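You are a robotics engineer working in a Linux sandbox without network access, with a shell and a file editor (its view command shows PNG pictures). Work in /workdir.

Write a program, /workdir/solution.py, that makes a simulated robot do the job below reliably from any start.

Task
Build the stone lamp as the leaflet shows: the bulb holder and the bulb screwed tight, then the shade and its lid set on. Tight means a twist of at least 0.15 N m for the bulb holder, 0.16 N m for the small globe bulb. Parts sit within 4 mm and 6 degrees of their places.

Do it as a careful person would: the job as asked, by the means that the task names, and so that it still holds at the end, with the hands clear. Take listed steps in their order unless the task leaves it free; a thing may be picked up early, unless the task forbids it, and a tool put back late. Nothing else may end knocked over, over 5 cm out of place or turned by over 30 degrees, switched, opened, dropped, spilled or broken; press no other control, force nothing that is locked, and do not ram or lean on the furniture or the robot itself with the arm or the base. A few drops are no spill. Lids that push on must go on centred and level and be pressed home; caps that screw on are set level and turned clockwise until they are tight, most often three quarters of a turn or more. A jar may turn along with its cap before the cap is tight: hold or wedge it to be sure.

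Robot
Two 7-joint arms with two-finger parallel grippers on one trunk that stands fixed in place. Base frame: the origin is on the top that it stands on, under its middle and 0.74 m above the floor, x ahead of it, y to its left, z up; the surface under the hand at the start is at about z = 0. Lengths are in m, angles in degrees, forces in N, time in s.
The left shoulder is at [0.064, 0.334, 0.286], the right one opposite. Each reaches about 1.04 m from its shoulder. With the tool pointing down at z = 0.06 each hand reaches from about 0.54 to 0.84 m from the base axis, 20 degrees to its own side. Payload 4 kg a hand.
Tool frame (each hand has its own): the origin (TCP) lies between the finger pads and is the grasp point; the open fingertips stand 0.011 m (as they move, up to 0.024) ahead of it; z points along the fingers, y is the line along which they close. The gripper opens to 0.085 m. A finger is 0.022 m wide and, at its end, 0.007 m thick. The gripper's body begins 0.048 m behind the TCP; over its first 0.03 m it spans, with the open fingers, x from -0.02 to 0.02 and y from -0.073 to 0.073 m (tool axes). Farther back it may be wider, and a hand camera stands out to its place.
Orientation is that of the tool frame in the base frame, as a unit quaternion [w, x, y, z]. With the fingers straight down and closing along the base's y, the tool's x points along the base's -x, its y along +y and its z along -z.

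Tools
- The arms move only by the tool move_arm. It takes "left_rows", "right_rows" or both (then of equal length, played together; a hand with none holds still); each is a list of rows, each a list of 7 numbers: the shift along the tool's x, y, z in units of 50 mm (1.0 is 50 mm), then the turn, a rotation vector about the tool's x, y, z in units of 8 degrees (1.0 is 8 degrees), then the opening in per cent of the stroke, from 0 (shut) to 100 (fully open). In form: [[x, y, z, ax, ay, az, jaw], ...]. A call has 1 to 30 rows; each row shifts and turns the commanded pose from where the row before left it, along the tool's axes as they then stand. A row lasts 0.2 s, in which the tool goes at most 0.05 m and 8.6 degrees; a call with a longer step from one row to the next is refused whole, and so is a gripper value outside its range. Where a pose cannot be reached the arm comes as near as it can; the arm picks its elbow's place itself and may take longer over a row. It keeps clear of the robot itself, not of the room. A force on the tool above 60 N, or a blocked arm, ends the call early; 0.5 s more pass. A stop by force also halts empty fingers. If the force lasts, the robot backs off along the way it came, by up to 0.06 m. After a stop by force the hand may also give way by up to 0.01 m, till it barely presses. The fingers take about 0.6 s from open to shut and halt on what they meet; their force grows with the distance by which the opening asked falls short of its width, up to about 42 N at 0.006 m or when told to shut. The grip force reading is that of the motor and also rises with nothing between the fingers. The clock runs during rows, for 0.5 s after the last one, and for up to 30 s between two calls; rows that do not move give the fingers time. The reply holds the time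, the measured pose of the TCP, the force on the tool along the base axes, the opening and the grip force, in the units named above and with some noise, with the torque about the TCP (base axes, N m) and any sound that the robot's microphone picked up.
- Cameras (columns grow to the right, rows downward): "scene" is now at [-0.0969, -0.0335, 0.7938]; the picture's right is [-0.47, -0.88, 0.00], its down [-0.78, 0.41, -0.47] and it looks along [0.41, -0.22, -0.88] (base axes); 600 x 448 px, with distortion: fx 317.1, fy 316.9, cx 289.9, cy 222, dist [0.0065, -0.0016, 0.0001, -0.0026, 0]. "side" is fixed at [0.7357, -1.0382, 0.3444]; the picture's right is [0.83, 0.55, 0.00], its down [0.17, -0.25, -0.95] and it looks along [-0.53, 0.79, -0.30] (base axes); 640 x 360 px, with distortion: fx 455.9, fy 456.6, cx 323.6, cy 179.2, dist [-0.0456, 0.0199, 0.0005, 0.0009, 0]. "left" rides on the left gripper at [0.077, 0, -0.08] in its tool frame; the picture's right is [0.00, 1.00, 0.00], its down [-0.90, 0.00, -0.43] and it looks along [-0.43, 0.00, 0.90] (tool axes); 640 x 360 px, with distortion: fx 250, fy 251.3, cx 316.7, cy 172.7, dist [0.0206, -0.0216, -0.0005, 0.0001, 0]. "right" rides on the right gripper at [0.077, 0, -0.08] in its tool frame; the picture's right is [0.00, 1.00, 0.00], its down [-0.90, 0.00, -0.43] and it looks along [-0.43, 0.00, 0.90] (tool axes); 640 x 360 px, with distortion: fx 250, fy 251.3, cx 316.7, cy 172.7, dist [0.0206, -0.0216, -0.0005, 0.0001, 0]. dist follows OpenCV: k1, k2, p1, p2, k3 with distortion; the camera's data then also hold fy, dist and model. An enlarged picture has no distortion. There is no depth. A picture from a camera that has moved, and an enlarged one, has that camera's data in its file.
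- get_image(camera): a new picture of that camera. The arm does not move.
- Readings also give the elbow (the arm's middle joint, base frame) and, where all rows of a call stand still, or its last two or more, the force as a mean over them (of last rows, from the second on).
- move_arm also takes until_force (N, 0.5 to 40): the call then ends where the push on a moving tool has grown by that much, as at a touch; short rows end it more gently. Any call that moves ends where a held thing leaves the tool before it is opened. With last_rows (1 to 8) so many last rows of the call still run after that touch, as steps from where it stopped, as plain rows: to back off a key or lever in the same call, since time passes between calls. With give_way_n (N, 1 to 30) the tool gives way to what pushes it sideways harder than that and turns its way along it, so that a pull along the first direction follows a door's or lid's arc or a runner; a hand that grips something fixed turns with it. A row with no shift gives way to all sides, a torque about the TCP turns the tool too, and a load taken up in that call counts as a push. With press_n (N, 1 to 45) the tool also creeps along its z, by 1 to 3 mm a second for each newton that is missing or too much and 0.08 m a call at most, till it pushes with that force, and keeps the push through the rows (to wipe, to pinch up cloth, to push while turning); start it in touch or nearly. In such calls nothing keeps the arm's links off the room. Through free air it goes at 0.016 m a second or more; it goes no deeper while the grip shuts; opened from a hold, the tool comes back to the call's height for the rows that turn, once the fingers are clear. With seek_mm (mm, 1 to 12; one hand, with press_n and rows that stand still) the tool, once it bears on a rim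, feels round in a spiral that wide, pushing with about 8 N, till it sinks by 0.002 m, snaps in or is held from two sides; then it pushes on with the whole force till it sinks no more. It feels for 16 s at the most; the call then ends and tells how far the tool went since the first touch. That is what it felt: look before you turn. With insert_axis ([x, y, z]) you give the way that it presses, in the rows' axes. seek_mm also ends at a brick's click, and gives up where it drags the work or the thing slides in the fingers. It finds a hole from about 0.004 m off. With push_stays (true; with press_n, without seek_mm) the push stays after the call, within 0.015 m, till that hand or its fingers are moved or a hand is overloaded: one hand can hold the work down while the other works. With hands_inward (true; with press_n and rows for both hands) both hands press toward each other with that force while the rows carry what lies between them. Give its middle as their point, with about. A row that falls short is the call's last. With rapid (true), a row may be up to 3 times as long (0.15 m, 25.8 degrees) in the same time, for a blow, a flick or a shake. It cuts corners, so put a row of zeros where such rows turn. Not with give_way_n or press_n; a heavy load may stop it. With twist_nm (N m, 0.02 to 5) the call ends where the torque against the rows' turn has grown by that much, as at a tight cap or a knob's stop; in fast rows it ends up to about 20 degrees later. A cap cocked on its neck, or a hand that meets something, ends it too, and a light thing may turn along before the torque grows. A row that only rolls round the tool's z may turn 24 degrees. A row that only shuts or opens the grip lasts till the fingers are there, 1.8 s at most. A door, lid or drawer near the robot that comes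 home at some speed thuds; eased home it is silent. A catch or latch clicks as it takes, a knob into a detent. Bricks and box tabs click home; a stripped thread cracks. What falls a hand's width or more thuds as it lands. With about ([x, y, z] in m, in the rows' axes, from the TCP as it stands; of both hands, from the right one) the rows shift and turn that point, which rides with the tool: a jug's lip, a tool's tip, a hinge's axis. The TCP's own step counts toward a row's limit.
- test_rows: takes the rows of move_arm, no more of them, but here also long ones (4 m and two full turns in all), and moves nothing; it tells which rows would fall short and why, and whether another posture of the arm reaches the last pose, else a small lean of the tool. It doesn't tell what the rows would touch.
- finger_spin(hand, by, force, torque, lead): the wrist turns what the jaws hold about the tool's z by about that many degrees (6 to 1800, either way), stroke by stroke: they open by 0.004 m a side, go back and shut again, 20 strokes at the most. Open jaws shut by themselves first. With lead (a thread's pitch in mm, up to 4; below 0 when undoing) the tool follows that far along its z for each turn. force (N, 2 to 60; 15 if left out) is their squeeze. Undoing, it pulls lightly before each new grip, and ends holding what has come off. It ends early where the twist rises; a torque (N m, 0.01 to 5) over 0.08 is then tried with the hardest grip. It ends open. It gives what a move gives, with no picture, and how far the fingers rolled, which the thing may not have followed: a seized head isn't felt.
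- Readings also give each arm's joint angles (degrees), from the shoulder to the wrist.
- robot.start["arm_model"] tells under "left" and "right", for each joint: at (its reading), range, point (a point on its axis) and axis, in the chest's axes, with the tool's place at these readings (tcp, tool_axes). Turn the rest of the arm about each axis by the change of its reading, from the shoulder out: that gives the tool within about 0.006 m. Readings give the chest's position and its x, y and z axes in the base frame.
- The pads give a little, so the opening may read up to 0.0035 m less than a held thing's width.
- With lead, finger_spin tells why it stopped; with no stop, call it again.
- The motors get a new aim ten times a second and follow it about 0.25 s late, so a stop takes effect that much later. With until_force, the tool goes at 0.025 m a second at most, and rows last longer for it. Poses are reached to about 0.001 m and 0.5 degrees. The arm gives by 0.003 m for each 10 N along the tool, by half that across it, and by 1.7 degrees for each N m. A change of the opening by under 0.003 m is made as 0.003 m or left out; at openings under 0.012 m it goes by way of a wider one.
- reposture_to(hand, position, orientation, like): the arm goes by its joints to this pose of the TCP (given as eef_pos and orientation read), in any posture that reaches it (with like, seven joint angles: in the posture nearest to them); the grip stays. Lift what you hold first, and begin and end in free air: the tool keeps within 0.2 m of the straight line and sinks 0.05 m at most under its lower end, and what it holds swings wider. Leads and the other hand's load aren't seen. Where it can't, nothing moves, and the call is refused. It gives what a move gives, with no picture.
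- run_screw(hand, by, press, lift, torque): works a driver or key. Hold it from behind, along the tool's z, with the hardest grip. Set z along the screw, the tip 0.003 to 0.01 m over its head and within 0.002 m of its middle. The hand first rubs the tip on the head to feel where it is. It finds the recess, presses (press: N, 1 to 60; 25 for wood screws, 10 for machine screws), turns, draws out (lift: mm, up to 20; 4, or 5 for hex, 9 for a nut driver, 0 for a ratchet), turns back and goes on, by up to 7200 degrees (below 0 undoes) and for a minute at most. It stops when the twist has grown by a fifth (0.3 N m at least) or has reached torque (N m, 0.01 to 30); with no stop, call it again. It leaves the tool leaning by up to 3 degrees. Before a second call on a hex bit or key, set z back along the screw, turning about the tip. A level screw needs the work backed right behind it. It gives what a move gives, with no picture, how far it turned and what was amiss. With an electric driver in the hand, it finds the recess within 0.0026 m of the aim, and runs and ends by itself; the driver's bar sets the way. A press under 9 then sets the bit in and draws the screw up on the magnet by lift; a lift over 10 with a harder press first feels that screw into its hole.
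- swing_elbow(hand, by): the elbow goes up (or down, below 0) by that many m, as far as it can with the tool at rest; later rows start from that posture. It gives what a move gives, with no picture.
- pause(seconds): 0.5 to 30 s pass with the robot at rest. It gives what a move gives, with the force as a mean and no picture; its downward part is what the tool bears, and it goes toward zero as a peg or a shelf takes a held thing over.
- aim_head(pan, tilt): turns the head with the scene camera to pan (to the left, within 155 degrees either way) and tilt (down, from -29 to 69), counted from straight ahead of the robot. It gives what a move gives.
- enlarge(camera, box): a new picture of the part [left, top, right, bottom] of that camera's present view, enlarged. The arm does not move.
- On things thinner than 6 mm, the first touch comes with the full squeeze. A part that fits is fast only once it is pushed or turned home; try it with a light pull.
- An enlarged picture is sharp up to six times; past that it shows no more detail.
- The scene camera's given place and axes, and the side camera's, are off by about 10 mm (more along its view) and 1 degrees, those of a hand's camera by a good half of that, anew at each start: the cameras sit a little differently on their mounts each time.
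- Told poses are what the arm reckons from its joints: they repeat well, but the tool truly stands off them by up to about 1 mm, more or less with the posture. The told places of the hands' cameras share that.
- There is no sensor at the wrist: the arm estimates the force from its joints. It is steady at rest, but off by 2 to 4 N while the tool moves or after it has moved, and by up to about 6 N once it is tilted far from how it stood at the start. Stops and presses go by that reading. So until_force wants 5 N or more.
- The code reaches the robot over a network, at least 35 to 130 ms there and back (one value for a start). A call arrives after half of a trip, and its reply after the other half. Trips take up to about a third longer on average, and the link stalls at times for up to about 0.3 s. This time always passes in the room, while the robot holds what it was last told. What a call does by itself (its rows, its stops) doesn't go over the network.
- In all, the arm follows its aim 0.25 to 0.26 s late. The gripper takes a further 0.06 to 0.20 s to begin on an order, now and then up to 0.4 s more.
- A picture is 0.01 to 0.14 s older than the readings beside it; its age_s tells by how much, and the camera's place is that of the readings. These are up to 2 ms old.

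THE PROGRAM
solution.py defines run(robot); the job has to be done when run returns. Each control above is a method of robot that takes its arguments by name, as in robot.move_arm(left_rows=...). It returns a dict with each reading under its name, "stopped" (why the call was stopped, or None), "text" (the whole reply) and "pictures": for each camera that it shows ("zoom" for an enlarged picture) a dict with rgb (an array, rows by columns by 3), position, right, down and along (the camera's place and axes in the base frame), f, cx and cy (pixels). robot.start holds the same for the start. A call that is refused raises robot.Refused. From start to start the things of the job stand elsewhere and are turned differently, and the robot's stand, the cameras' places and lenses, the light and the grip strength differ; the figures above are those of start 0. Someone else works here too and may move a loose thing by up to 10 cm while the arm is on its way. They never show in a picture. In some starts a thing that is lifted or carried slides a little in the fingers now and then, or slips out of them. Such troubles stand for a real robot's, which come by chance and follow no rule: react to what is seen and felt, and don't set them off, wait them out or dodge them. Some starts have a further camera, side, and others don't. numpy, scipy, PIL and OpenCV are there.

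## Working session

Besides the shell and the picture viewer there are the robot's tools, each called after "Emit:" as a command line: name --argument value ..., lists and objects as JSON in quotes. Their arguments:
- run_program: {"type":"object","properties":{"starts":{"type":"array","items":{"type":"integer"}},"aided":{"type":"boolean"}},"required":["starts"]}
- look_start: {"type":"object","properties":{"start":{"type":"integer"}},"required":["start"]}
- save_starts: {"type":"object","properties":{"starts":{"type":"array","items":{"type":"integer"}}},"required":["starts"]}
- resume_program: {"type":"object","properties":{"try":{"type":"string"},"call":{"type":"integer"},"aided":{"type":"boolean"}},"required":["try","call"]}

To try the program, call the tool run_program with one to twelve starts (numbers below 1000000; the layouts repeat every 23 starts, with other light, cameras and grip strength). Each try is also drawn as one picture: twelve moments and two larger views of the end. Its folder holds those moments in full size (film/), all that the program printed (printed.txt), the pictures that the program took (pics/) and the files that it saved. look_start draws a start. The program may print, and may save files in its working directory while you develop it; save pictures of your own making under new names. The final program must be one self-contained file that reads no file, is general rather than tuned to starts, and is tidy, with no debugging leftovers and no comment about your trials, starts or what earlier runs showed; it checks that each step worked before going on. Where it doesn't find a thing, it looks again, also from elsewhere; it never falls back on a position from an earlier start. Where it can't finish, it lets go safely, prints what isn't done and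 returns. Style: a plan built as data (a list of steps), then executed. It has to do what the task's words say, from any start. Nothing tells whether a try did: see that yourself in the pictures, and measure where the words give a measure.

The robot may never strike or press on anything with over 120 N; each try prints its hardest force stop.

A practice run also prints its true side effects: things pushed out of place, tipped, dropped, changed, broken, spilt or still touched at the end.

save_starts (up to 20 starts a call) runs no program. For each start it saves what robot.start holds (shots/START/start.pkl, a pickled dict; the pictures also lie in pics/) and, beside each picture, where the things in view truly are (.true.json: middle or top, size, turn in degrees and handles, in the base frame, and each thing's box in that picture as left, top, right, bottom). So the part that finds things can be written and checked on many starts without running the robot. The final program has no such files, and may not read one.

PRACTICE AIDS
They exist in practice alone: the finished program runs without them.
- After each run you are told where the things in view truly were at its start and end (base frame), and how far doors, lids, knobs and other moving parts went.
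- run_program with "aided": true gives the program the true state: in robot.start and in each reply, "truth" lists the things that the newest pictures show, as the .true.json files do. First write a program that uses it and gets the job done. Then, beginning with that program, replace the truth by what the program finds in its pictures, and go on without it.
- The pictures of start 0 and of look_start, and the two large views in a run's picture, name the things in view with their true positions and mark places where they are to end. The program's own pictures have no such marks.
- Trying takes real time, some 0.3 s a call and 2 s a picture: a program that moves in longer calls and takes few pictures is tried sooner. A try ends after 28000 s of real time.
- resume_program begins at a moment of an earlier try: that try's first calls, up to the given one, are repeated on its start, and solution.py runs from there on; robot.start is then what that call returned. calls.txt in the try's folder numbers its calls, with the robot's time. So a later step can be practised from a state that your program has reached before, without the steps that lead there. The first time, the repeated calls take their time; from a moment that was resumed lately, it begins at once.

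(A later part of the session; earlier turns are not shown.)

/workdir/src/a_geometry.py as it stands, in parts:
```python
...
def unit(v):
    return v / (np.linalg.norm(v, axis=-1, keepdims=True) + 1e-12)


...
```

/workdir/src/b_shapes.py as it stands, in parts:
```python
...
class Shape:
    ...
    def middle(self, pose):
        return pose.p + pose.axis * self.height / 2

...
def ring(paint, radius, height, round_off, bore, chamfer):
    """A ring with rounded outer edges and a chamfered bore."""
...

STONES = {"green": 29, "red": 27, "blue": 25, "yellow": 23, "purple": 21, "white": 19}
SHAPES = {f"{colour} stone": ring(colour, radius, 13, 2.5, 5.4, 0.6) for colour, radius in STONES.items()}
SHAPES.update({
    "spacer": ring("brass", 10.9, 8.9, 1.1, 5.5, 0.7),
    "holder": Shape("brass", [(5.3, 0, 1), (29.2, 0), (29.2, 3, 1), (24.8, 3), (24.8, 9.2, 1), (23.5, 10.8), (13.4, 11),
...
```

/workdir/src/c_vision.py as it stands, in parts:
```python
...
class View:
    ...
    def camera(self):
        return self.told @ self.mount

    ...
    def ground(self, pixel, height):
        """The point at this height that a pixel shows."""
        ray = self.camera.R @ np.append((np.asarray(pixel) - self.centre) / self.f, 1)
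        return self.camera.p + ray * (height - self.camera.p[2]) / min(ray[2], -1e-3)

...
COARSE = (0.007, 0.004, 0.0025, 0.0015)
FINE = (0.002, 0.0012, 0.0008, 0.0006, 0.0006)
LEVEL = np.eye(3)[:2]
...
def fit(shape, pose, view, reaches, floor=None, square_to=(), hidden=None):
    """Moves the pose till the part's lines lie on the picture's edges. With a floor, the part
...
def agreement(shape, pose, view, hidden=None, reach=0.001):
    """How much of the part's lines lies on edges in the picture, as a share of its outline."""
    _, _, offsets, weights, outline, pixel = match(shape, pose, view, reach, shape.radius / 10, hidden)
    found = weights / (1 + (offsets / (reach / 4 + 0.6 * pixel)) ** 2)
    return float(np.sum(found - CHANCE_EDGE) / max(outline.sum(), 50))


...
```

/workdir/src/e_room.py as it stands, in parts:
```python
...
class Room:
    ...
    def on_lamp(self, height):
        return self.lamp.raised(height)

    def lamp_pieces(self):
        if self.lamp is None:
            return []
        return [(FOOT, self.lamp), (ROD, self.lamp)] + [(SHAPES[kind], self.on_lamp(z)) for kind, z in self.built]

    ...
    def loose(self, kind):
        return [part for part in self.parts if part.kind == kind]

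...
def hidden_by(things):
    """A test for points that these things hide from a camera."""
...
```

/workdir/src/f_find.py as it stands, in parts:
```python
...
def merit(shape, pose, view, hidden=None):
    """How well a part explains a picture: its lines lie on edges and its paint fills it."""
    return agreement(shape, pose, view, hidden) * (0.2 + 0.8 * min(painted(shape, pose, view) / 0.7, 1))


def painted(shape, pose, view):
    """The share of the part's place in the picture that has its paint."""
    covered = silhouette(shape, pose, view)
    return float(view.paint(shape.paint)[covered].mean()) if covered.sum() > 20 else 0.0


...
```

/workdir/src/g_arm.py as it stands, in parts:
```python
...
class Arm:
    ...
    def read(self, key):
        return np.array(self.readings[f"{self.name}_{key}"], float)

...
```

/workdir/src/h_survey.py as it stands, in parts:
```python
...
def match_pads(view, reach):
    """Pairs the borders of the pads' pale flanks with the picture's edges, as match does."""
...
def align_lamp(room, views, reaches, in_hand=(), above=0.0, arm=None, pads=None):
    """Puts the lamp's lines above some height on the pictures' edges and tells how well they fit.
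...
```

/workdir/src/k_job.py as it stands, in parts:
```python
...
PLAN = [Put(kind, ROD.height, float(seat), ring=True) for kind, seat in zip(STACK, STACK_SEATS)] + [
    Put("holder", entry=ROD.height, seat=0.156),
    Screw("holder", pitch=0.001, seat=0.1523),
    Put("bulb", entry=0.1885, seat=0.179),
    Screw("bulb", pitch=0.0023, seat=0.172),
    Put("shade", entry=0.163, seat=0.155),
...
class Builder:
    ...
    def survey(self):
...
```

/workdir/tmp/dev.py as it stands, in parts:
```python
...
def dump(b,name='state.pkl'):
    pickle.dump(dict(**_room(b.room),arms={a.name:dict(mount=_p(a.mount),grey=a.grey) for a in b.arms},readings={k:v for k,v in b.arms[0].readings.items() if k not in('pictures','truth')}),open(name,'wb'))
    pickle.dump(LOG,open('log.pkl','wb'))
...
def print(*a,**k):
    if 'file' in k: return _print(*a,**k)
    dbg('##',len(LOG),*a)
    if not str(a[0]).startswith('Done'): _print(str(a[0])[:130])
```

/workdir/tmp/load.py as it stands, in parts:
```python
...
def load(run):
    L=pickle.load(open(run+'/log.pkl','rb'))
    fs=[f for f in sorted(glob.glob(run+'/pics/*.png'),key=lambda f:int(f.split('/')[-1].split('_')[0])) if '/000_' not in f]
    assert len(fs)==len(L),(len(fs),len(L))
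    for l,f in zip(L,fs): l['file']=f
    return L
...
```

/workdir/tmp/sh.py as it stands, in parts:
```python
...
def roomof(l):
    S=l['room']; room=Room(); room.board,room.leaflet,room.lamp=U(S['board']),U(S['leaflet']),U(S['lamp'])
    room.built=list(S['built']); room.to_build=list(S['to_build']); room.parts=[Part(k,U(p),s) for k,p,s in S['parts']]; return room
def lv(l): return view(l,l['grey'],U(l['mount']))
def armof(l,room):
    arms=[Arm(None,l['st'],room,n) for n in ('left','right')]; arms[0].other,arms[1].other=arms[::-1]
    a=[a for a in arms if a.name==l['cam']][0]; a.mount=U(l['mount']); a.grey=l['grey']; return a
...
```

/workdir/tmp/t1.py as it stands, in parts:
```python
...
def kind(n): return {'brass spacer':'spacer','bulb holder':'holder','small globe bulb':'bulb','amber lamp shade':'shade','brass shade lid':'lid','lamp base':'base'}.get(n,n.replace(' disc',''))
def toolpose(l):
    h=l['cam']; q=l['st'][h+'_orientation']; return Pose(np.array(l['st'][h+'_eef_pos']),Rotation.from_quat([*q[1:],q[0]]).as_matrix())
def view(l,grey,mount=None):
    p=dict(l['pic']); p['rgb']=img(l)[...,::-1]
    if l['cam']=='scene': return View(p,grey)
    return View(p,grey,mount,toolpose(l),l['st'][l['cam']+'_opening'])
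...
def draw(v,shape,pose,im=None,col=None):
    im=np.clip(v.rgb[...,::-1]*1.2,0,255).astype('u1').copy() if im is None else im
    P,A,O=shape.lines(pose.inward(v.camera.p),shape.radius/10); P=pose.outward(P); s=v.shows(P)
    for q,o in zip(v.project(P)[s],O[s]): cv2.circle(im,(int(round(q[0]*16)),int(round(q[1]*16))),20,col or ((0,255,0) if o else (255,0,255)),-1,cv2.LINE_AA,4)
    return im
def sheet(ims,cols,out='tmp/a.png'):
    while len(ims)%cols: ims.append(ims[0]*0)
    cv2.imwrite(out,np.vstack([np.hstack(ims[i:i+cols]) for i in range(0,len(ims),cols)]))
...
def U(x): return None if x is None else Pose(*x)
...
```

View /workdir/tmp/a.png

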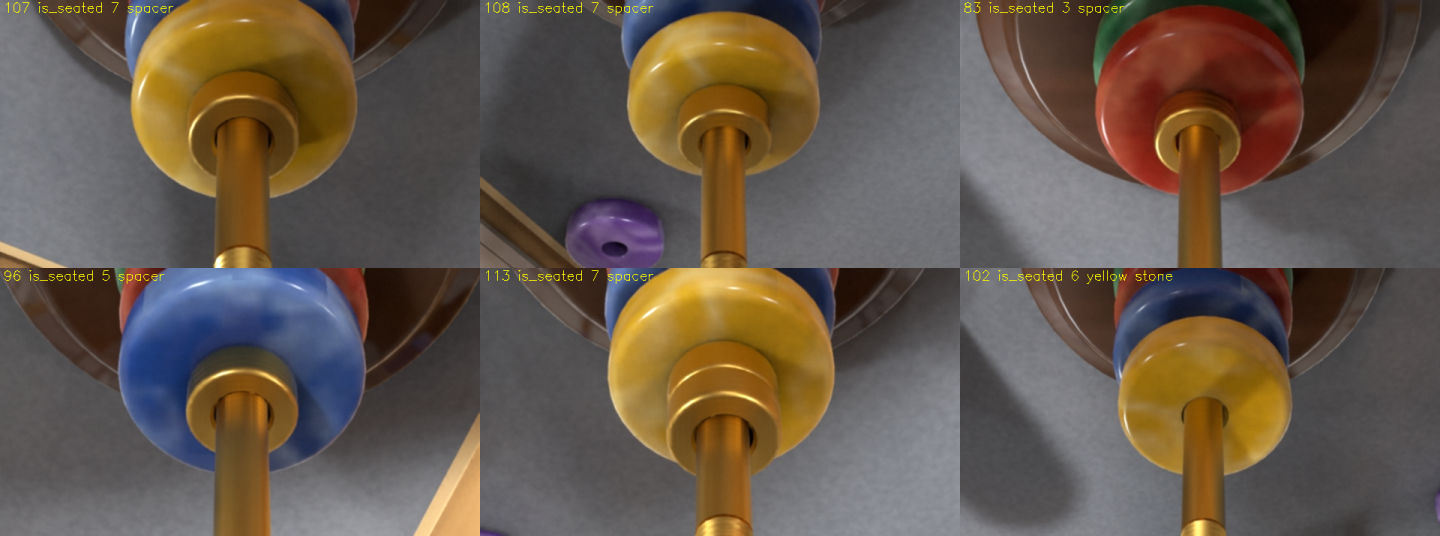

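```bash
cd /workdir && cat > tmp/t20.py <<'E'
exec(open('tmp/sh.py').read().split("if __name__")[0])
def check(room,v,kind,seat):
    shape=SHAPES[kind]; keep=room.lamp; b=list(room.built)
    if room.built and room.built[-1][0]==kind and kind!='spacer': room.built=b[:-1]
    if room.built and abs(room.built[-1][1]-seat)<.001: room.built=room.built[:-1]
    hid=hidden_by(room.lamp_pieces()); place=room.on_lamp(seat)
    align_lamp(room,[v],(.002,.0012,.001),[(shape,place)],above=.001); mv=room.lamp.p-keep.p
    place=room.on_lamp(seat)
    pose=fit(shape,place,v,FINE,place.p[2],LEVEL,hid)
    r=(round(agreement(shape,pose,v,hid),2),round(painted(shape,pose,v),2),round(np.linalg.norm(pose.p-place.p)*1e3,1),round(np.linalg.norm(mv)*1e3,1))
    room.lamp=keep; room.built=b
    return tuple(map(float,r))
PUTS=[s for s in PLAN if isinstance(s,Put)]
for run in sys.argv[1:]:
    L=load('runs/'+run)
    for i,l in enumerate(L):
        if l['by'][0]!='is_seated': continue
        room=roomof(l); v=lv(l); n=len(room.built)
        if l['by'][1]=='screw': s=[s for s in PLAN if isinstance(s,Screw) and s.kind==room.built[-1][0]][0]; n-=1
        else: s=PUTS[n]
        pos=check(room,v,s.kind,s.seat); hi=check(room,v,s.kind,s.seat-.004)
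        room.built=room.built[:n]+[(s.kind,s.seat)]
        neg=check(room,v,PUTS[n+1].kind,PUTS[n+1].seat) if n+1<len(PUTS) else None
        print(i,s.kind[:7].ljust(7),'pos',pos,'| 4mm high',hi,'| absent next',neg)
E
python3 tmp/t20.py 021_start0 021_start4
```

```text
66 green s pos (0.32, 0.61, 1.5, 0.1) | 4mm high (0.38, 0.63, 0.9, 0.1) | absent next (-0.01, 0.45, 0.5, 1.3)
71 spacer  pos (0.55, 0.96, 0.7, 0.4) | 4mm high (0.45, 0.96, 3.2, 0.3) | absent next (-0.02, 0.0, 0.7, 0.5)
78 red sto pos (0.35, 0.71, 0.7, 1.0) | 4mm high (0.42, 0.74, 2.7, 1.0) | absent next (0.02, 0.0, 0.7, 0.9)
83 spacer  pos (0.29, 0.56, 1.1, 0.9) | 4mm high (0.09, 0.47, 1.2, 0.9) | absent next (-0.04, 0.0, 0.2, 0.8)
91 blue st pos (0.34, 0.77, 0.7, 0.5) | 4mm high (0.11, 0.77, 0.8, 0.5) | absent next (-0.02, 0.08, 0.4, 0.5)
96 spacer  pos (0.37, 0.59, 0.6, 0.7) | 4mm high (0.08, 0.49, 1.0, 0.7) | absent next (-0.04, 0.18, 0.8, 0.6)
102 yellow  pos (0.38, 0.88, 0.8, 0.1) | 4mm high (0.27, 0.91, 2.3, 0.1) | absent next (-0.01, 1.0, 0.7, 0.3)
107 spacer  pos (0.31, 0.96, 1.1, 0.5) | 4mm high (0.35, 0.96, 2.0, 0.5) | absent next (-0.05, 0.0, 0.3, 0.2)
108 spacer  pos (0.32, 0.96, 1.0, 0.3) | 4mm high (0.13, 0.98, 1.3, 0.3) | absent next (-0.05, 0.0, 0.5, 0.3)
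113 spacer  pos (0.18, 0.97, 0.6, 0.3) | 4mm high (0.09, 0.98, 0.6, 0.3) | absent next (-0.06, 0.0, 0.7, 0.1)
118 purple  pos (0.05, 0.71, 1.2, 0.2) | 4mm high (0.03, 0.66, 0.4, 0.2) | absent next (0.1, 0.06, 0.4, 0.2)
119 purple  pos (0.04, 0.63, 0.9, 0.2) | 4mm high (-0.0, 0.57, 0.3, 0.2) | absent next (0.17, 0.0, 0.5, 0.2)
61 green s pos (0.46, 0.85, 0.5, 0.5) | 4mm high (0.26, 0.88, 2.1, 0.5) | absent next (-0.01, 0.42, 0.7, 0.3)
66 spacer  pos (0.65, 0.96, 0.5, 0.4) | 4mm high (0.11, 0.83, 0.2, 0.4) | absent next (-0.02, 0.0, 0.6, 0.2)
71 red sto pos (0.36, 0.79, 0.3, 1.2) | 4mm high (0.41, 0.82, 2.1, 1.2) | absent next (0.0, 0.0, 0.6, 1.2)
77 spacer  pos (0.34, 0.5, 0.6, 0.9) | 4mm high (0.16, 0.51, 2.4, 0.9) | absent next (-0.03, 0.0, 0.3, 1.0)
83 blue st pos (0.29, 0.76, 0.8, 0.2) | 4mm high (0.43, 0.8, 2.0, 0.2) | absent next (-0.04, 0.14, 0.2, 0.5)
88 spacer  pos (0.38, 0.6, 0.3, 0.5) | 4mm high (0.24, 0.62, 2.9, 0.5) | absent next (-0.01, 0.2, 0.6, 0.4)
100 yellow  pos (0.34, 0.95, 0.9, 0.5) | 4mm high (0.47, 0.98, 2.0, 0.5) | absent next (-0.03, 1.0, 0.4, 0.7)
107 spacer  pos (0.28, 0.98, 0.9, 0.6) | 4mm high (0.13, 0.99, 1.8, 0.6) | absent next (-0.06, 0.0, 0.6, 0.4)
112 purple  pos (0.52, 0.8, 0.3, 0.3) | 4mm high (0.36, 0.82, 2.5, 0.3) | absent next (0.01, 0.04, 0.7, 0.4)
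117 spacer  pos (0.4, 0.59, 0.3, 0.2) | 4mm high (0.07, 0.51, 0.3, 0.2) | absent next (0.04, 0.03, 1.3, 0.1)
122 white s pos (0.64, 0.87, 0.8, 0.9) | 4mm high (0.44, 0.88, 2.1, 0.9) | absent next (-0.09, 0.04, 0.9, 1.0)
127 holder  pos (0.56, 0.87, 0.5, 0.7) | 4mm high (0.24, 0.88, 1.5, 0.7) | absent next (-0.03, 0.41, 0.7, 0.3)
129 holder  pos (0.56, 0.86, 0.1, 1.0) | 4mm high (0.29, 0.87, 1.2, 1.0) | absent next (-0.1, 0.01, 0.3, 1.0)
134 bulb    pos (0.47, 0.99, 2.2, 1.3) | 4mm high (0.06, 0.84, 1.3, 1.4) | absent next (-0.1, 0.05, 0.6, 1.1)
136 bulb    pos (0.39, 0.97, 1.4, 0.8) | 4mm high (0.04, 0.88, 0.1, 0.8) | absent next (-0.02, 0.05, 1.5, 0.5)
143 shade   pos (0.33, 0.63, 1.3, 0.4) | 4mm high (0.21, 0.65, 1.6, 0.4) | absent next (0.09, 0.15, 1.4, 0.2)
148 lid     pos (0.23, 0.91, 0.5, 0.4) | 4mm high (0.19, 0.85, 0.9, 0.5) | absent next None
```

```bash
cd /workdir && cat > tmp/t21.py <<'E'
exec(open('tmp/sh.py').read().split("if __name__")[0])
from collections import defaultdict
def recal(run,L):
    S=pickle.load(open(run+'/survey.pkl','rb')); M={}
    for h in ('left','right'):
        C=[l for l in L if l['cam']==h and l['by'][0]=='calibrate']; room=roomof(C[-1]); room.lamp=U(S['lamp']); arm=armof(C[-1],room); old=arm.mount=U(S['arms'][h]['mount'])
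        views=[view(l,arm.grey,arm.mount) for l in C]
        l=[l for l in L if l['cam']==h and l['box'][2]-l['box'][0]>600 and l['st'][h+'_opening']>.084][0]
        pads=view(l,arm.grey,arm.mount)
        sc=align_lamp(room,views,(.003,.002,.0015,.0012,.001,.001),arm=arm,pads=pads); M[h]=arm.mount
        print(run,h,np.round(old.p*1e3,1),'->',np.round(arm.mount.p*1e3,1),np.round(room.lamp.p*1e3,1),round(sc,2),'pads',np.round(np.median(match_pads(pads,.001)[2].reshape(2,12,4),1)*1e3,1).tolist())
    return M
if __name__=='__main__':
  OBS=defaultdict(list)
  for run in ['runs/021_start0','runs/021_start4']:
    L=load(run); M=recal(run,L)
    for i,l in enumerate(L):
        if l['by'][:2]==['examine','aim']:
            room=roomof(L[i+1]); v=view(l,l['grey'],M[l['cam']]); k=' '.join(l['tag'].split()[1:])
            c=v.ground([320,179],.02); P=room.loose(k)
            if not P: continue
            p=min(P,key=lambda p:np.linalg.norm(p.middle-c))
            if p.pose.tilt>1: continue
            pose=fit(p.shape,p.pose,v,FINE,p.pose.p[2],LEVEL); OBS[k].append((pose,v,None))
  pickle.dump({k:[(p.p,p.R,v) for p,v,_ in o] for k,o in OBS.items()},open('/tmp/obs.pkl','wb')) if 0 else None
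  ims=[]
  for k,o in OBS.items():
    im=draw(o[0][1],SHAPES[k],o[0][0]); ims.append(im[:,130:510])
    print(k,len(o),[np.round((fit(SHAPES[k],p,v,FINE,None,LEVEL).p-p.p)[2]*1e3,1).item() for p,v,_ in o])
  sheet(ims,4)
E
python3 tmp/t21.py
```

```text
runs/021_start0 left [ 2.4  4.7 -3.3] -> [ 3.   4.8 -3.8] [ 344.7 -214.4   12. ] 0.61 pads [[-0.0, 0.0, 0.6, 0.2], [-0.3, -0.0, -0.3, 0.0]]
runs/021_start0 right [ 0.1  1.4 -2.6] -> [ 0.3  1.7 -2.9] [ 345.3 -214.7   12. ] 0.63 pads [[0.3, -0.0, 0.2, 0.1], [-0.4, -0.1, -0.1, -0.0]]
runs/021_start4 left [-3.4 -4.3  1.3] -> [-4.8 -4.4  0.9] [244.8 284.5  12. ] 0.61 pads [[0.3, 0.0, 0.1, 0.0], [0.0, -0.1, -0.5, -0.2]]
runs/021_start4 right [-0.6  0.4 -1.6] -> [ 0.3  0.6 -2.1] [244.8 285.6  12. ] 0.6 pads [[0.1, 0.1, 0.2, 0.0], [-0.3, 0.4, -0.1, -0.0]]
spacer 8 [0.0, 0.0, 0.0, 0.0, 0.0, 0.0, 0.0, 0.0]
```

View /workdir/tmp/a.png

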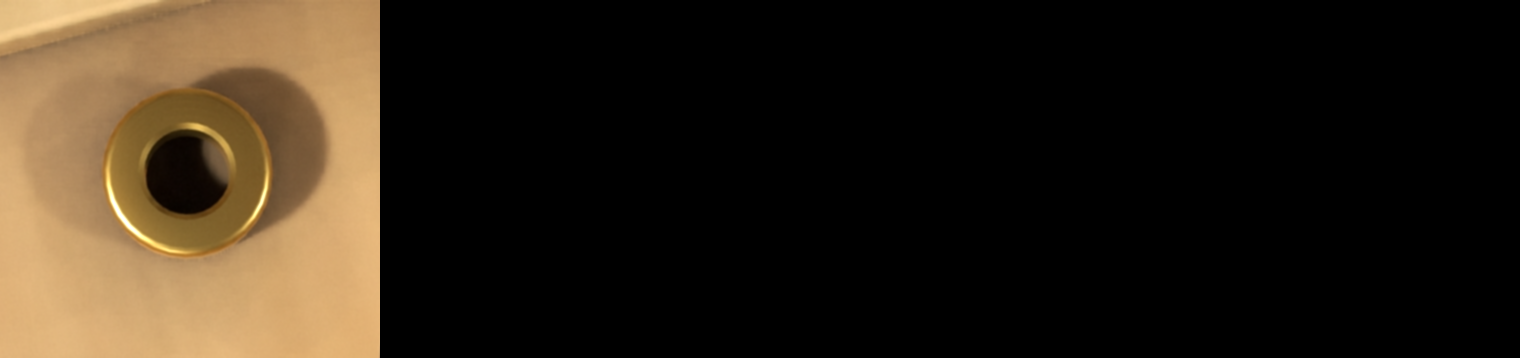

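```bash
cd /workdir && sed -i 's/room=roomof(L\[i+1\]); v=view/room=roomof(l); v=view/; s/pose=fit(p.shape,p.pose,v,FINE,p.pose.p\[2\],LEVEL)/pose=fit(p.shape,p.pose,v,COARSE+FINE,p.pose.p[2],LEVEL)/' tmp/t21.py && python3 tmp/t21.py | tail -12
```

```text
runs/021_start0 right [ 0.1  1.4 -2.6] -> [ 0.3  1.7 -2.9] [ 345.3 -214.7   12. ] 0.63 pads [[0.3, -0.0, 0.2, 0.1], [-0.4, -0.1, -0.1, -0.0]]
runs/021_start4 left [-3.4 -4.3  1.3] -> [-4.8 -4.4  0.9] [244.8 284.5  12. ] 0.61 pads [[0.3, 0.0, 0.1, 0.0], [0.0, -0.1, -0.5, -0.2]]
runs/021_start4 right [-0.6  0.4 -1.6] -> [ 0.3  0.6 -2.1] [244.8 285.6  12. ] 0.6 pads [[0.1, 0.1, 0.2, 0.0], [-0.3, 0.4, -0.1, -0.0]]
green stone 2 [-1.1, -1.6]
spacer 9 [0.3, 0.5, 0.8, 0.6, 0.5, -0.2, -0.3, -0.1, 0.0]
red stone 2 [-1.0, -0.9]
blue stone 2 [-0.8, -1.0]
yellow stone 3 [0.9, -1.7, -2.3]
purple stone 2 [-1.0, -1.4]
white stone 1 [0.8]
holder 1 [-0.1]
bulb 1 [0.7]
```

View /workdir/tmp/a.png

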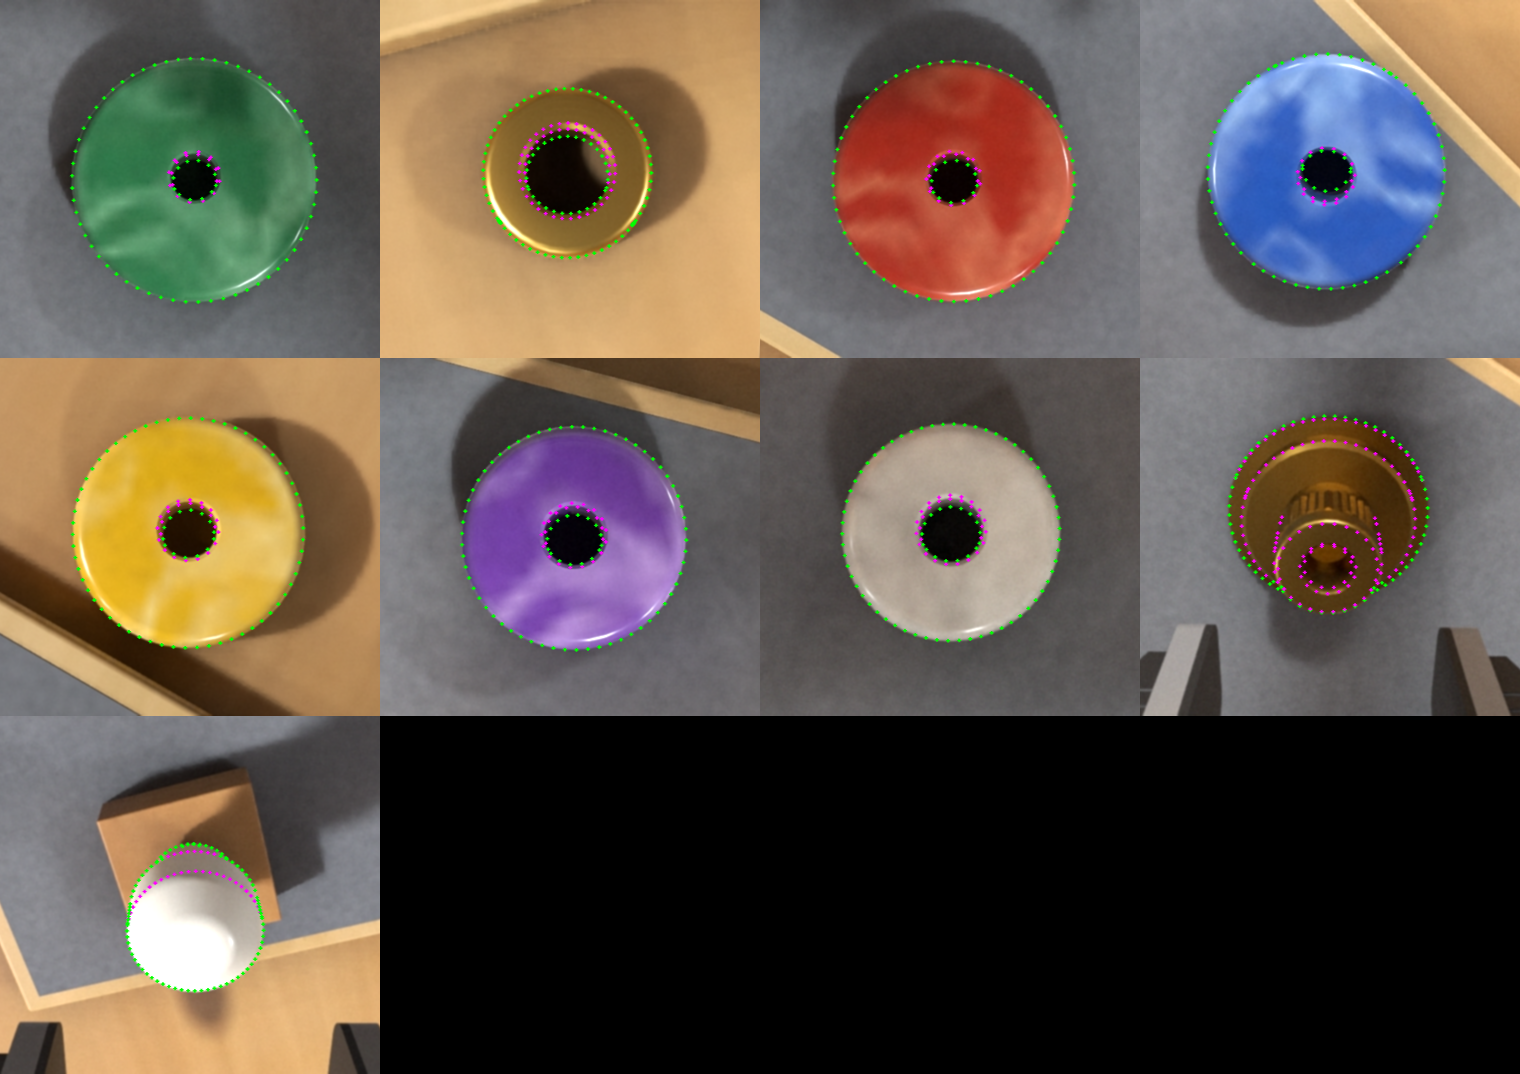

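```bash
cd /workdir && cat > tmp/t22.py <<'E'
exec(open('tmp/t21.py').read().split("if __name__=='__main__':\n  OBS")[0])
O=[]
PUTS=[s for s in PLAN if isinstance(s,Put)]
for run in ['runs/021_start0','runs/021_start4']:
    L=load(run); M=recal(run,L)
    for i,l in enumerate(L):
        k=' '.join(l['tag'].split()[1:])
        if not(k=='spacer' or 'stone' in k): continue
        room=roomof(l); v=view(l,l['grey'],M[l['cam']])
        if l['by'][:2]==['examine','aim']:
            c=v.ground([320,179],.02); P=room.loose(k)
            if not P: continue
            p=min(P,key=lambda p:np.linalg.norm(p.middle-c))
            if p.pose.tilt<1: O.append((k,'hover',fit(p.shape,p.pose,v,COARSE+FINE,p.pose.p[2],LEVEL),v,None))
        elif l['by'][0]=='check_grip' and L[i-1]['by'][0]!='sight_lamp':
            O.append((k,'hand',toolpose(l)@U(l['held'][1]),v,None))
        elif l['by'][0]=='is_seated' and not(run.endswith('0') and i>110):
            O.append((k,'lamp',room.on_lamp(PUTS[len(room.built)].seat),v,hidden_by(room.lamp_pieces())))
def ev(name,mk,sel):
    R=defaultdict(list)
    for k,t,p,v,h in O:
        if not sel(k): continue
        s=mk(k); q=fit(s,p,v,COARSE[1:]+FINE,None,LEVEL if t!='hand' else [v.tool.R[:,1]],h)
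        R[t].append(((s.middle(q)-s.middle(p))[2]*1e3,agreement(s,q,v,h),q.tilt))
    print(name,' | '.join(f"{t} {np.mean(r,0)[0]:+.1f} sd{np.std(r,0)[0]:.1f} a{np.mean(r,0)[1]:.2f} tilt{np.mean(r,0)[2]:.1f}" for t,r in R.items()))
for dr,ro,bore,ch in [(0,2.5,5.4,.6),(-.2,2.5,5.4,.6),(-.3,2.5,5.4,.6),(-.2,3.2,5.4,.6),(-.3,3.2,5.4,.6),(-.2,4,5.4,.6),(-.3,2.8,5.5,.3),(-.3,2.8,5.6,.1)]:
    C={k:ring(k.split()[0],STONES[k.split()[0]]+dr,13,ro,bore,ch) for k in SHAPES if 'stone' in k}
    ev((dr,ro,bore,ch),C.get,lambda k:'stone' in k and 'white' not in k); ev('   white',C.get,lambda k:'white' in k)
for r,h,ro,bore,ch in [(10.9,8.9,1.1,5.5,.7),(11,9,1.1,5.5,.7),(11,9,.8,5.5,.7),(11.05,9,1.1,5.6,.7),(11,9,1.1,5.7,.7)]:
    s=ring('brass',r,h,ro,bore,ch); ev((r,h,ro,bore,ch),lambda k:s,lambda k:k=='spacer')
E
python3 tmp/t22.py | tail -21
```

```text
(0, 2.5, 5.4, 0.6) hover -1.1 sd0.8 a0.60 tilt0.0 | hand -1.6 sd1.2 a0.54 tilt1.8 | lamp -1.8 sd0.8 a0.52 tilt0.0
   white hover +0.8 sd0.0 a0.70 tilt0.0 | hand +0.7 sd0.0 a0.52 tilt1.8 | lamp -0.8 sd0.0 a0.73 tilt0.0
(-0.2, 2.5, 5.4, 0.6) hover +0.3 sd0.8 a0.60 tilt0.0 | hand -0.7 sd1.1 a0.54 tilt1.7 | lamp -0.5 sd0.9 a0.52 tilt0.0
   white hover +2.6 sd0.0 a0.67 tilt0.0 | hand +2.1 sd0.0 a0.54 tilt1.5 | lamp +0.9 sd0.0 a0.72 tilt0.0
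(-0.3, 2.5, 5.4, 0.6) hover +1.0 sd0.9 a0.60 tilt0.0 | hand -0.1 sd1.2 a0.55 tilt1.5 | lamp +0.2 sd0.9 a0.52 tilt0.0
   white hover +3.5 sd0.0 a0.67 tilt0.0 | hand +2.7 sd0.0 a0.55 tilt1.4 | lamp +1.7 sd0.0 a0.72 tilt0.0
(-0.2, 3.2, 5.4, 0.6) hover +1.0 sd0.8 a0.60 tilt0.0 | hand +0.0 sd1.1 a0.55 tilt1.1 | lamp +1.1 sd0.8 a0.52 tilt0.0
   white hover +3.3 sd0.0 a0.68 tilt0.0 | hand +2.8 sd0.0 a0.56 tilt1.3 | lamp +2.7 sd0.0 a0.69 tilt0.0
(-0.3, 3.2, 5.4, 0.6) hover +1.7 sd0.9 a0.61 tilt0.0 | hand +0.5 sd1.1 a0.55 tilt1.2 | lamp +1.7 sd0.8 a0.52 tilt0.0
   white hover +4.2 sd0.0 a0.66 tilt0.0 | hand +3.5 sd0.0 a0.56 tilt1.2 | lamp +3.5 sd0.0 a0.71 tilt0.0
(-0.2, 4, 5.4, 0.6) hover +1.8 sd0.8 a0.60 tilt0.0 | hand +0.7 sd1.2 a0.56 tilt1.1 | lamp +3.0 sd0.9 a0.48 tilt0.0
   white hover +4.1 sd0.0 a0.66 tilt0.0 | hand +3.6 sd0.0 a0.58 tilt1.5 | lamp +5.2 sd0.0 a0.64 tilt0.0
(-0.3, 2.8, 5.5, 0.3) hover +1.2 sd0.8 a0.59 tilt0.0 | hand +0.1 sd1.2 a0.57 tilt1.6 | lamp +0.7 sd0.8 a0.53 tilt0.0
   white hover +3.8 sd0.0 a0.66 tilt0.0 | hand +3.2 sd0.0 a0.54 tilt0.3 | lamp +2.4 sd0.0 a0.74 tilt0.0
(-0.3, 2.8, 5.6, 0.1) hover +1.2 sd0.8 a0.59 tilt0.0 | hand +0.1 sd1.2 a0.57 tilt1.7 | lamp +0.7 sd0.8 a0.52 tilt0.0
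   white hover +3.8 sd0.0 a0.65 tilt0.0 | hand +3.2 sd0.0 a0.53 tilt0.6 | lamp +2.4 sd0.0 a0.73 tilt0.0
(10.9, 8.9, 1.1, 5.5, 0.7) hover +0.3 sd0.4 a0.55 tilt0.0 | hand +1.3 sd0.5 a0.64 tilt1.0 | lamp +0.1 sd2.9 a0.40 tilt0.0
(11, 9, 1.1, 5.5, 0.7) hover -1.2 sd0.4 a0.54 tilt0.0 | hand +0.2 sd0.6 a0.62 tilt1.2 | lamp -1.4 sd2.7 a0.39 tilt0.0
(11, 9, 0.8, 5.5, 0.7) hover -1.8 sd0.4 a0.53 tilt0.0 | hand -0.5 sd0.9 a0.58 tilt1.4 | lamp -2.5 sd2.9 a0.40 tilt0.0
(11.05, 9, 1.1, 5.6, 0.7) hover -2.3 sd0.4 a0.55 tilt0.0 | hand -0.5 sd0.5 a0.66 tilt1.2 | lamp -2.6 sd3.1 a0.41 tilt0.0
(11, 9, 1.1, 5.7, 0.7) hover -1.9 sd0.5 a0.53 tilt0.0 | hand -0.5 sd0.5 a0.67 tilt2.0 | lamp -2.2 sd3.0 a0.39 tilt0.0
```

```bash
cd /workdir && python3 - <<'E'
s=open('src/b_shapes.py').read()
s=s.replace('''STONES = {"green": 29, "red": 27, "blue": 25, "yellow": 23, "purple": 21, "white": 19}''','''STONES = {"green": 28.85, "red": 26.85, "blue": 24.85, "yellow": 22.85, "purple": 20.85, "white": 19.05}''')
s=s.replace('ring(colour, radius, 13, 2.5, 5.4, 0.6)','ring(colour, radius, 13, 2.8, 5.4, 0.6)')
s=s.replace('ring("brass", 10.9, 8.9, 1.1, 5.5, 0.7)','ring("brass", 10.95, 9, 1.1, 5.55, 0.7)')
open('src/b_shapes.py','w').write(s)
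E
cat > tmp/t20.py <<'E'
exec(open('tmp/sh.py').read().split("if __name__")[0])
def check(room,v,kind,seat,n):
    shape=SHAPES[kind]; hid=hidden_by(room.lamp_pieces()[:n+2]); place=room.on_lamp(seat)
    pose=max((fit(shape,place,v,r,hidden=hid) for r in (FINE,COARSE[1:]+FINE)),key=lambda p:merit(shape,p,v,hid))
    d=shape.middle(pose)-shape.middle(place); ray=unit(shape.middle(place)-v.camera.p)
    return tuple(map(float,(round(merit(shape,pose,v,hid),2),round(np.linalg.norm(np.cross(d,ray))*1e3,1),round(d@ray*1e3,1),round(pose.tilt,1))))
PUTS=[s for s in PLAN if isinstance(s,Put)]
for run in sys.argv[1:]:
    L=load('runs/'+run)
    for i,l in enumerate(L):
        if l['by'][0]!='is_seated': continue
        room=roomof(l); v=lv(l); n=len(room.built)
        if l['by'][1]=='screw': s=[s for s in PLAN if isinstance(s,Screw) and s.kind==room.built[-1][0]][0]; n-=1
        else: s=PUTS[n]
        pos=check(room,v,s.kind,s.seat,n); hi=check(room,v,s.kind,s.seat-.004,n)
        room.built=room.built[:n]+[(s.kind,s.seat)]
        neg=check(room,v,PUTS[n+1].kind,PUTS[n+1].seat,n+1) if n+1<len(PUTS) else None
        print(i,s.kind[:7].ljust(7),'pos',pos,'| 4mm high',hi,'| absent next',neg)
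E
python3 tmp/t20.py 021_start0 021_start4
```

```text
66 green s pos (0.45, 1.5, -0.5, 0.6) | 4mm high (0.45, 0.9, -3.7, 0.6) | absent next (0.0, 0.1, 5.2, 2.2)
71 spacer  pos (0.62, 0.6, -1.3, 1.2) | 4mm high (0.62, 2.3, -4.5, 1.3) | absent next (0.0, 2.0, -6.6, 5.4)
78 red sto pos (0.55, 0.6, 1.6, 1.3) | 4mm high (0.54, 1.7, -1.8, 1.1) | absent next (0.01, 0.8, 0.0, 5.0)
83 spacer  pos (0.25, 0.8, -0.1, 2.0) | 4mm high (0.18, 2.0, 2.0, 15.3) | absent next (-0.01, 1.0, 3.6, 1.3)
91 blue st pos (0.59, 0.3, 1.2, 1.0) | 4mm high (0.58, 2.3, -2.1, 1.0) | absent next (0.0, 0.6, 12.1, 13.7)
96 spacer  pos (0.34, 0.5, -0.1, 0.3) | 4mm high (0.22, 2.7, -7.6, 41.7) | absent next (-0.02, 1.7, 0.8, 4.5)
102 yellow  pos (0.42, 0.8, -1.4, 1.1) | 4mm high (0.41, 2.1, -4.6, 1.1) | absent next (0.04, 2.7, 2.4, 13.8)
107 spacer  pos (0.42, 1.3, 3.7, 1.0) | 4mm high (0.29, 1.6, 6.8, 2.8) | absent next (-0.01, 0.1, 4.9, 8.2)
108 spacer  pos (0.33, 1.0, 6.6, 1.1) | 4mm high (0.3, 1.6, 3.1, 22.5) | absent next (-0.01, 0.5, 3.1, 6.2)
113 spacer  pos (0.21, 0.9, 0.9, 5.1) | 4mm high (0.1, 1.1, -0.9, 4.9) | absent next (-0.01, 0.9, 4.1, 4.6)
118 purple  pos (0.55, 5.1, -6.3, 0.9) | 4mm high (0.02, 0.8, 1.2, 4.7) | absent next (0.03, 0.2, -1.4, 2.9)
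119 purple  pos (0.07, 1.6, -2.3, 12.6) | 4mm high (0.0, 1.5, 0.1, 5.7) | absent next (0.04, 0.7, 1.6, 0.6)
61 green s pos (0.49, 0.3, -1.4, 0.4) | 4mm high (0.49, 2.1, -4.7, 0.5) | absent next (-0.01, 2.2, 10.0, 2.6)
66 spacer  pos (0.65, 0.2, 0.5, 1.3) | 4mm high (0.43, 2.4, -9.7, 34.5) | absent next (-0.0, 0.5, 1.7, 2.2)
71 red sto pos (0.56, 1.3, 0.7, 0.2) | 4mm high (0.57, 1.8, -2.5, 0.3) | absent next (0.0, 0.2, 0.6, 6.1)
77 spacer  pos (0.27, 0.4, -1.0, 0.4) | 4mm high (0.15, 2.4, -7.2, 29.5) | absent next (-0.0, 1.0, 1.1, 4.9)
83 blue st pos (0.56, 1.0, 1.0, 0.3) | 4mm high (0.56, 1.5, -2.2, 0.3) | absent next (0.0, 0.5, 13.1, 6.5)
88 spacer  pos (0.36, 0.6, 1.0, 0.9) | 4mm high (0.37, 1.8, -2.2, 0.9) | absent next (-0.0, 2.0, 3.0, 4.4)
100 yellow  pos (0.53, 1.4, 0.4, 0.5) | 4mm high (0.53, 1.1, -2.7, 0.5) | absent next (0.04, 1.6, 3.6, 3.2)
107 spacer  pos (0.35, 0.5, 2.0, 1.9) | 4mm high (0.23, 2.3, -0.4, 38.8) | absent next (-0.01, 0.6, 5.4, 5.1)
112 purple  pos (0.6, 0.4, -0.6, 1.0) | 4mm high (0.6, 2.1, -3.8, 1.0) | absent next (0.02, 2.7, 13.6, 2.7)
117 spacer  pos (0.35, 0.4, 0.7, 0.9) | 4mm high (0.24, 2.3, -7.1, 41.8) | absent next (0.0, 0.6, 5.9, 4.2)
122 white s pos (0.76, 0.9, 0.4, 0.6) | 4mm high (0.76, 1.6, -2.8, 0.6) | absent next (-0.02, 1.0, -3.5, 6.5)
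127 holder  pos (0.64, 0.2, 1.3, 0.5) | 4mm high (0.63, 2.4, -2.0, 0.5) | absent next (0.01, 1.1, 1.5, 0.9)
129 holder  pos (0.62, 0.8, 0.4, 0.4) | 4mm high (0.62, 1.6, -2.8, 0.4) | absent next (-0.01, 0.6, -0.7, 2.4)
134 bulb    pos (0.65, 0.9, -2.4, 0.8) | 4mm high (0.64, 3.0, -5.6, 0.8) | absent next (-0.01, 1.2, -0.1, 1.4)
136 bulb    pos (0.49, 0.7, -1.2, 1.6) | 4mm high (0.23, 2.7, -12.1, 13.3) | absent next (0.0, 0.6, -0.6, 0.8)
143 shade   pos (0.46, 1.3, 0.4, 0.5) | 4mm high (0.46, 1.1, -2.8, 0.5) | absent next (0.07, 1.8, 1.7, 3.3)
148 lid     pos (0.45, 1.3, -1.9, 0.2) | 4mm high (0.38, 3.1, -8.7, 1.0) | absent next None
```

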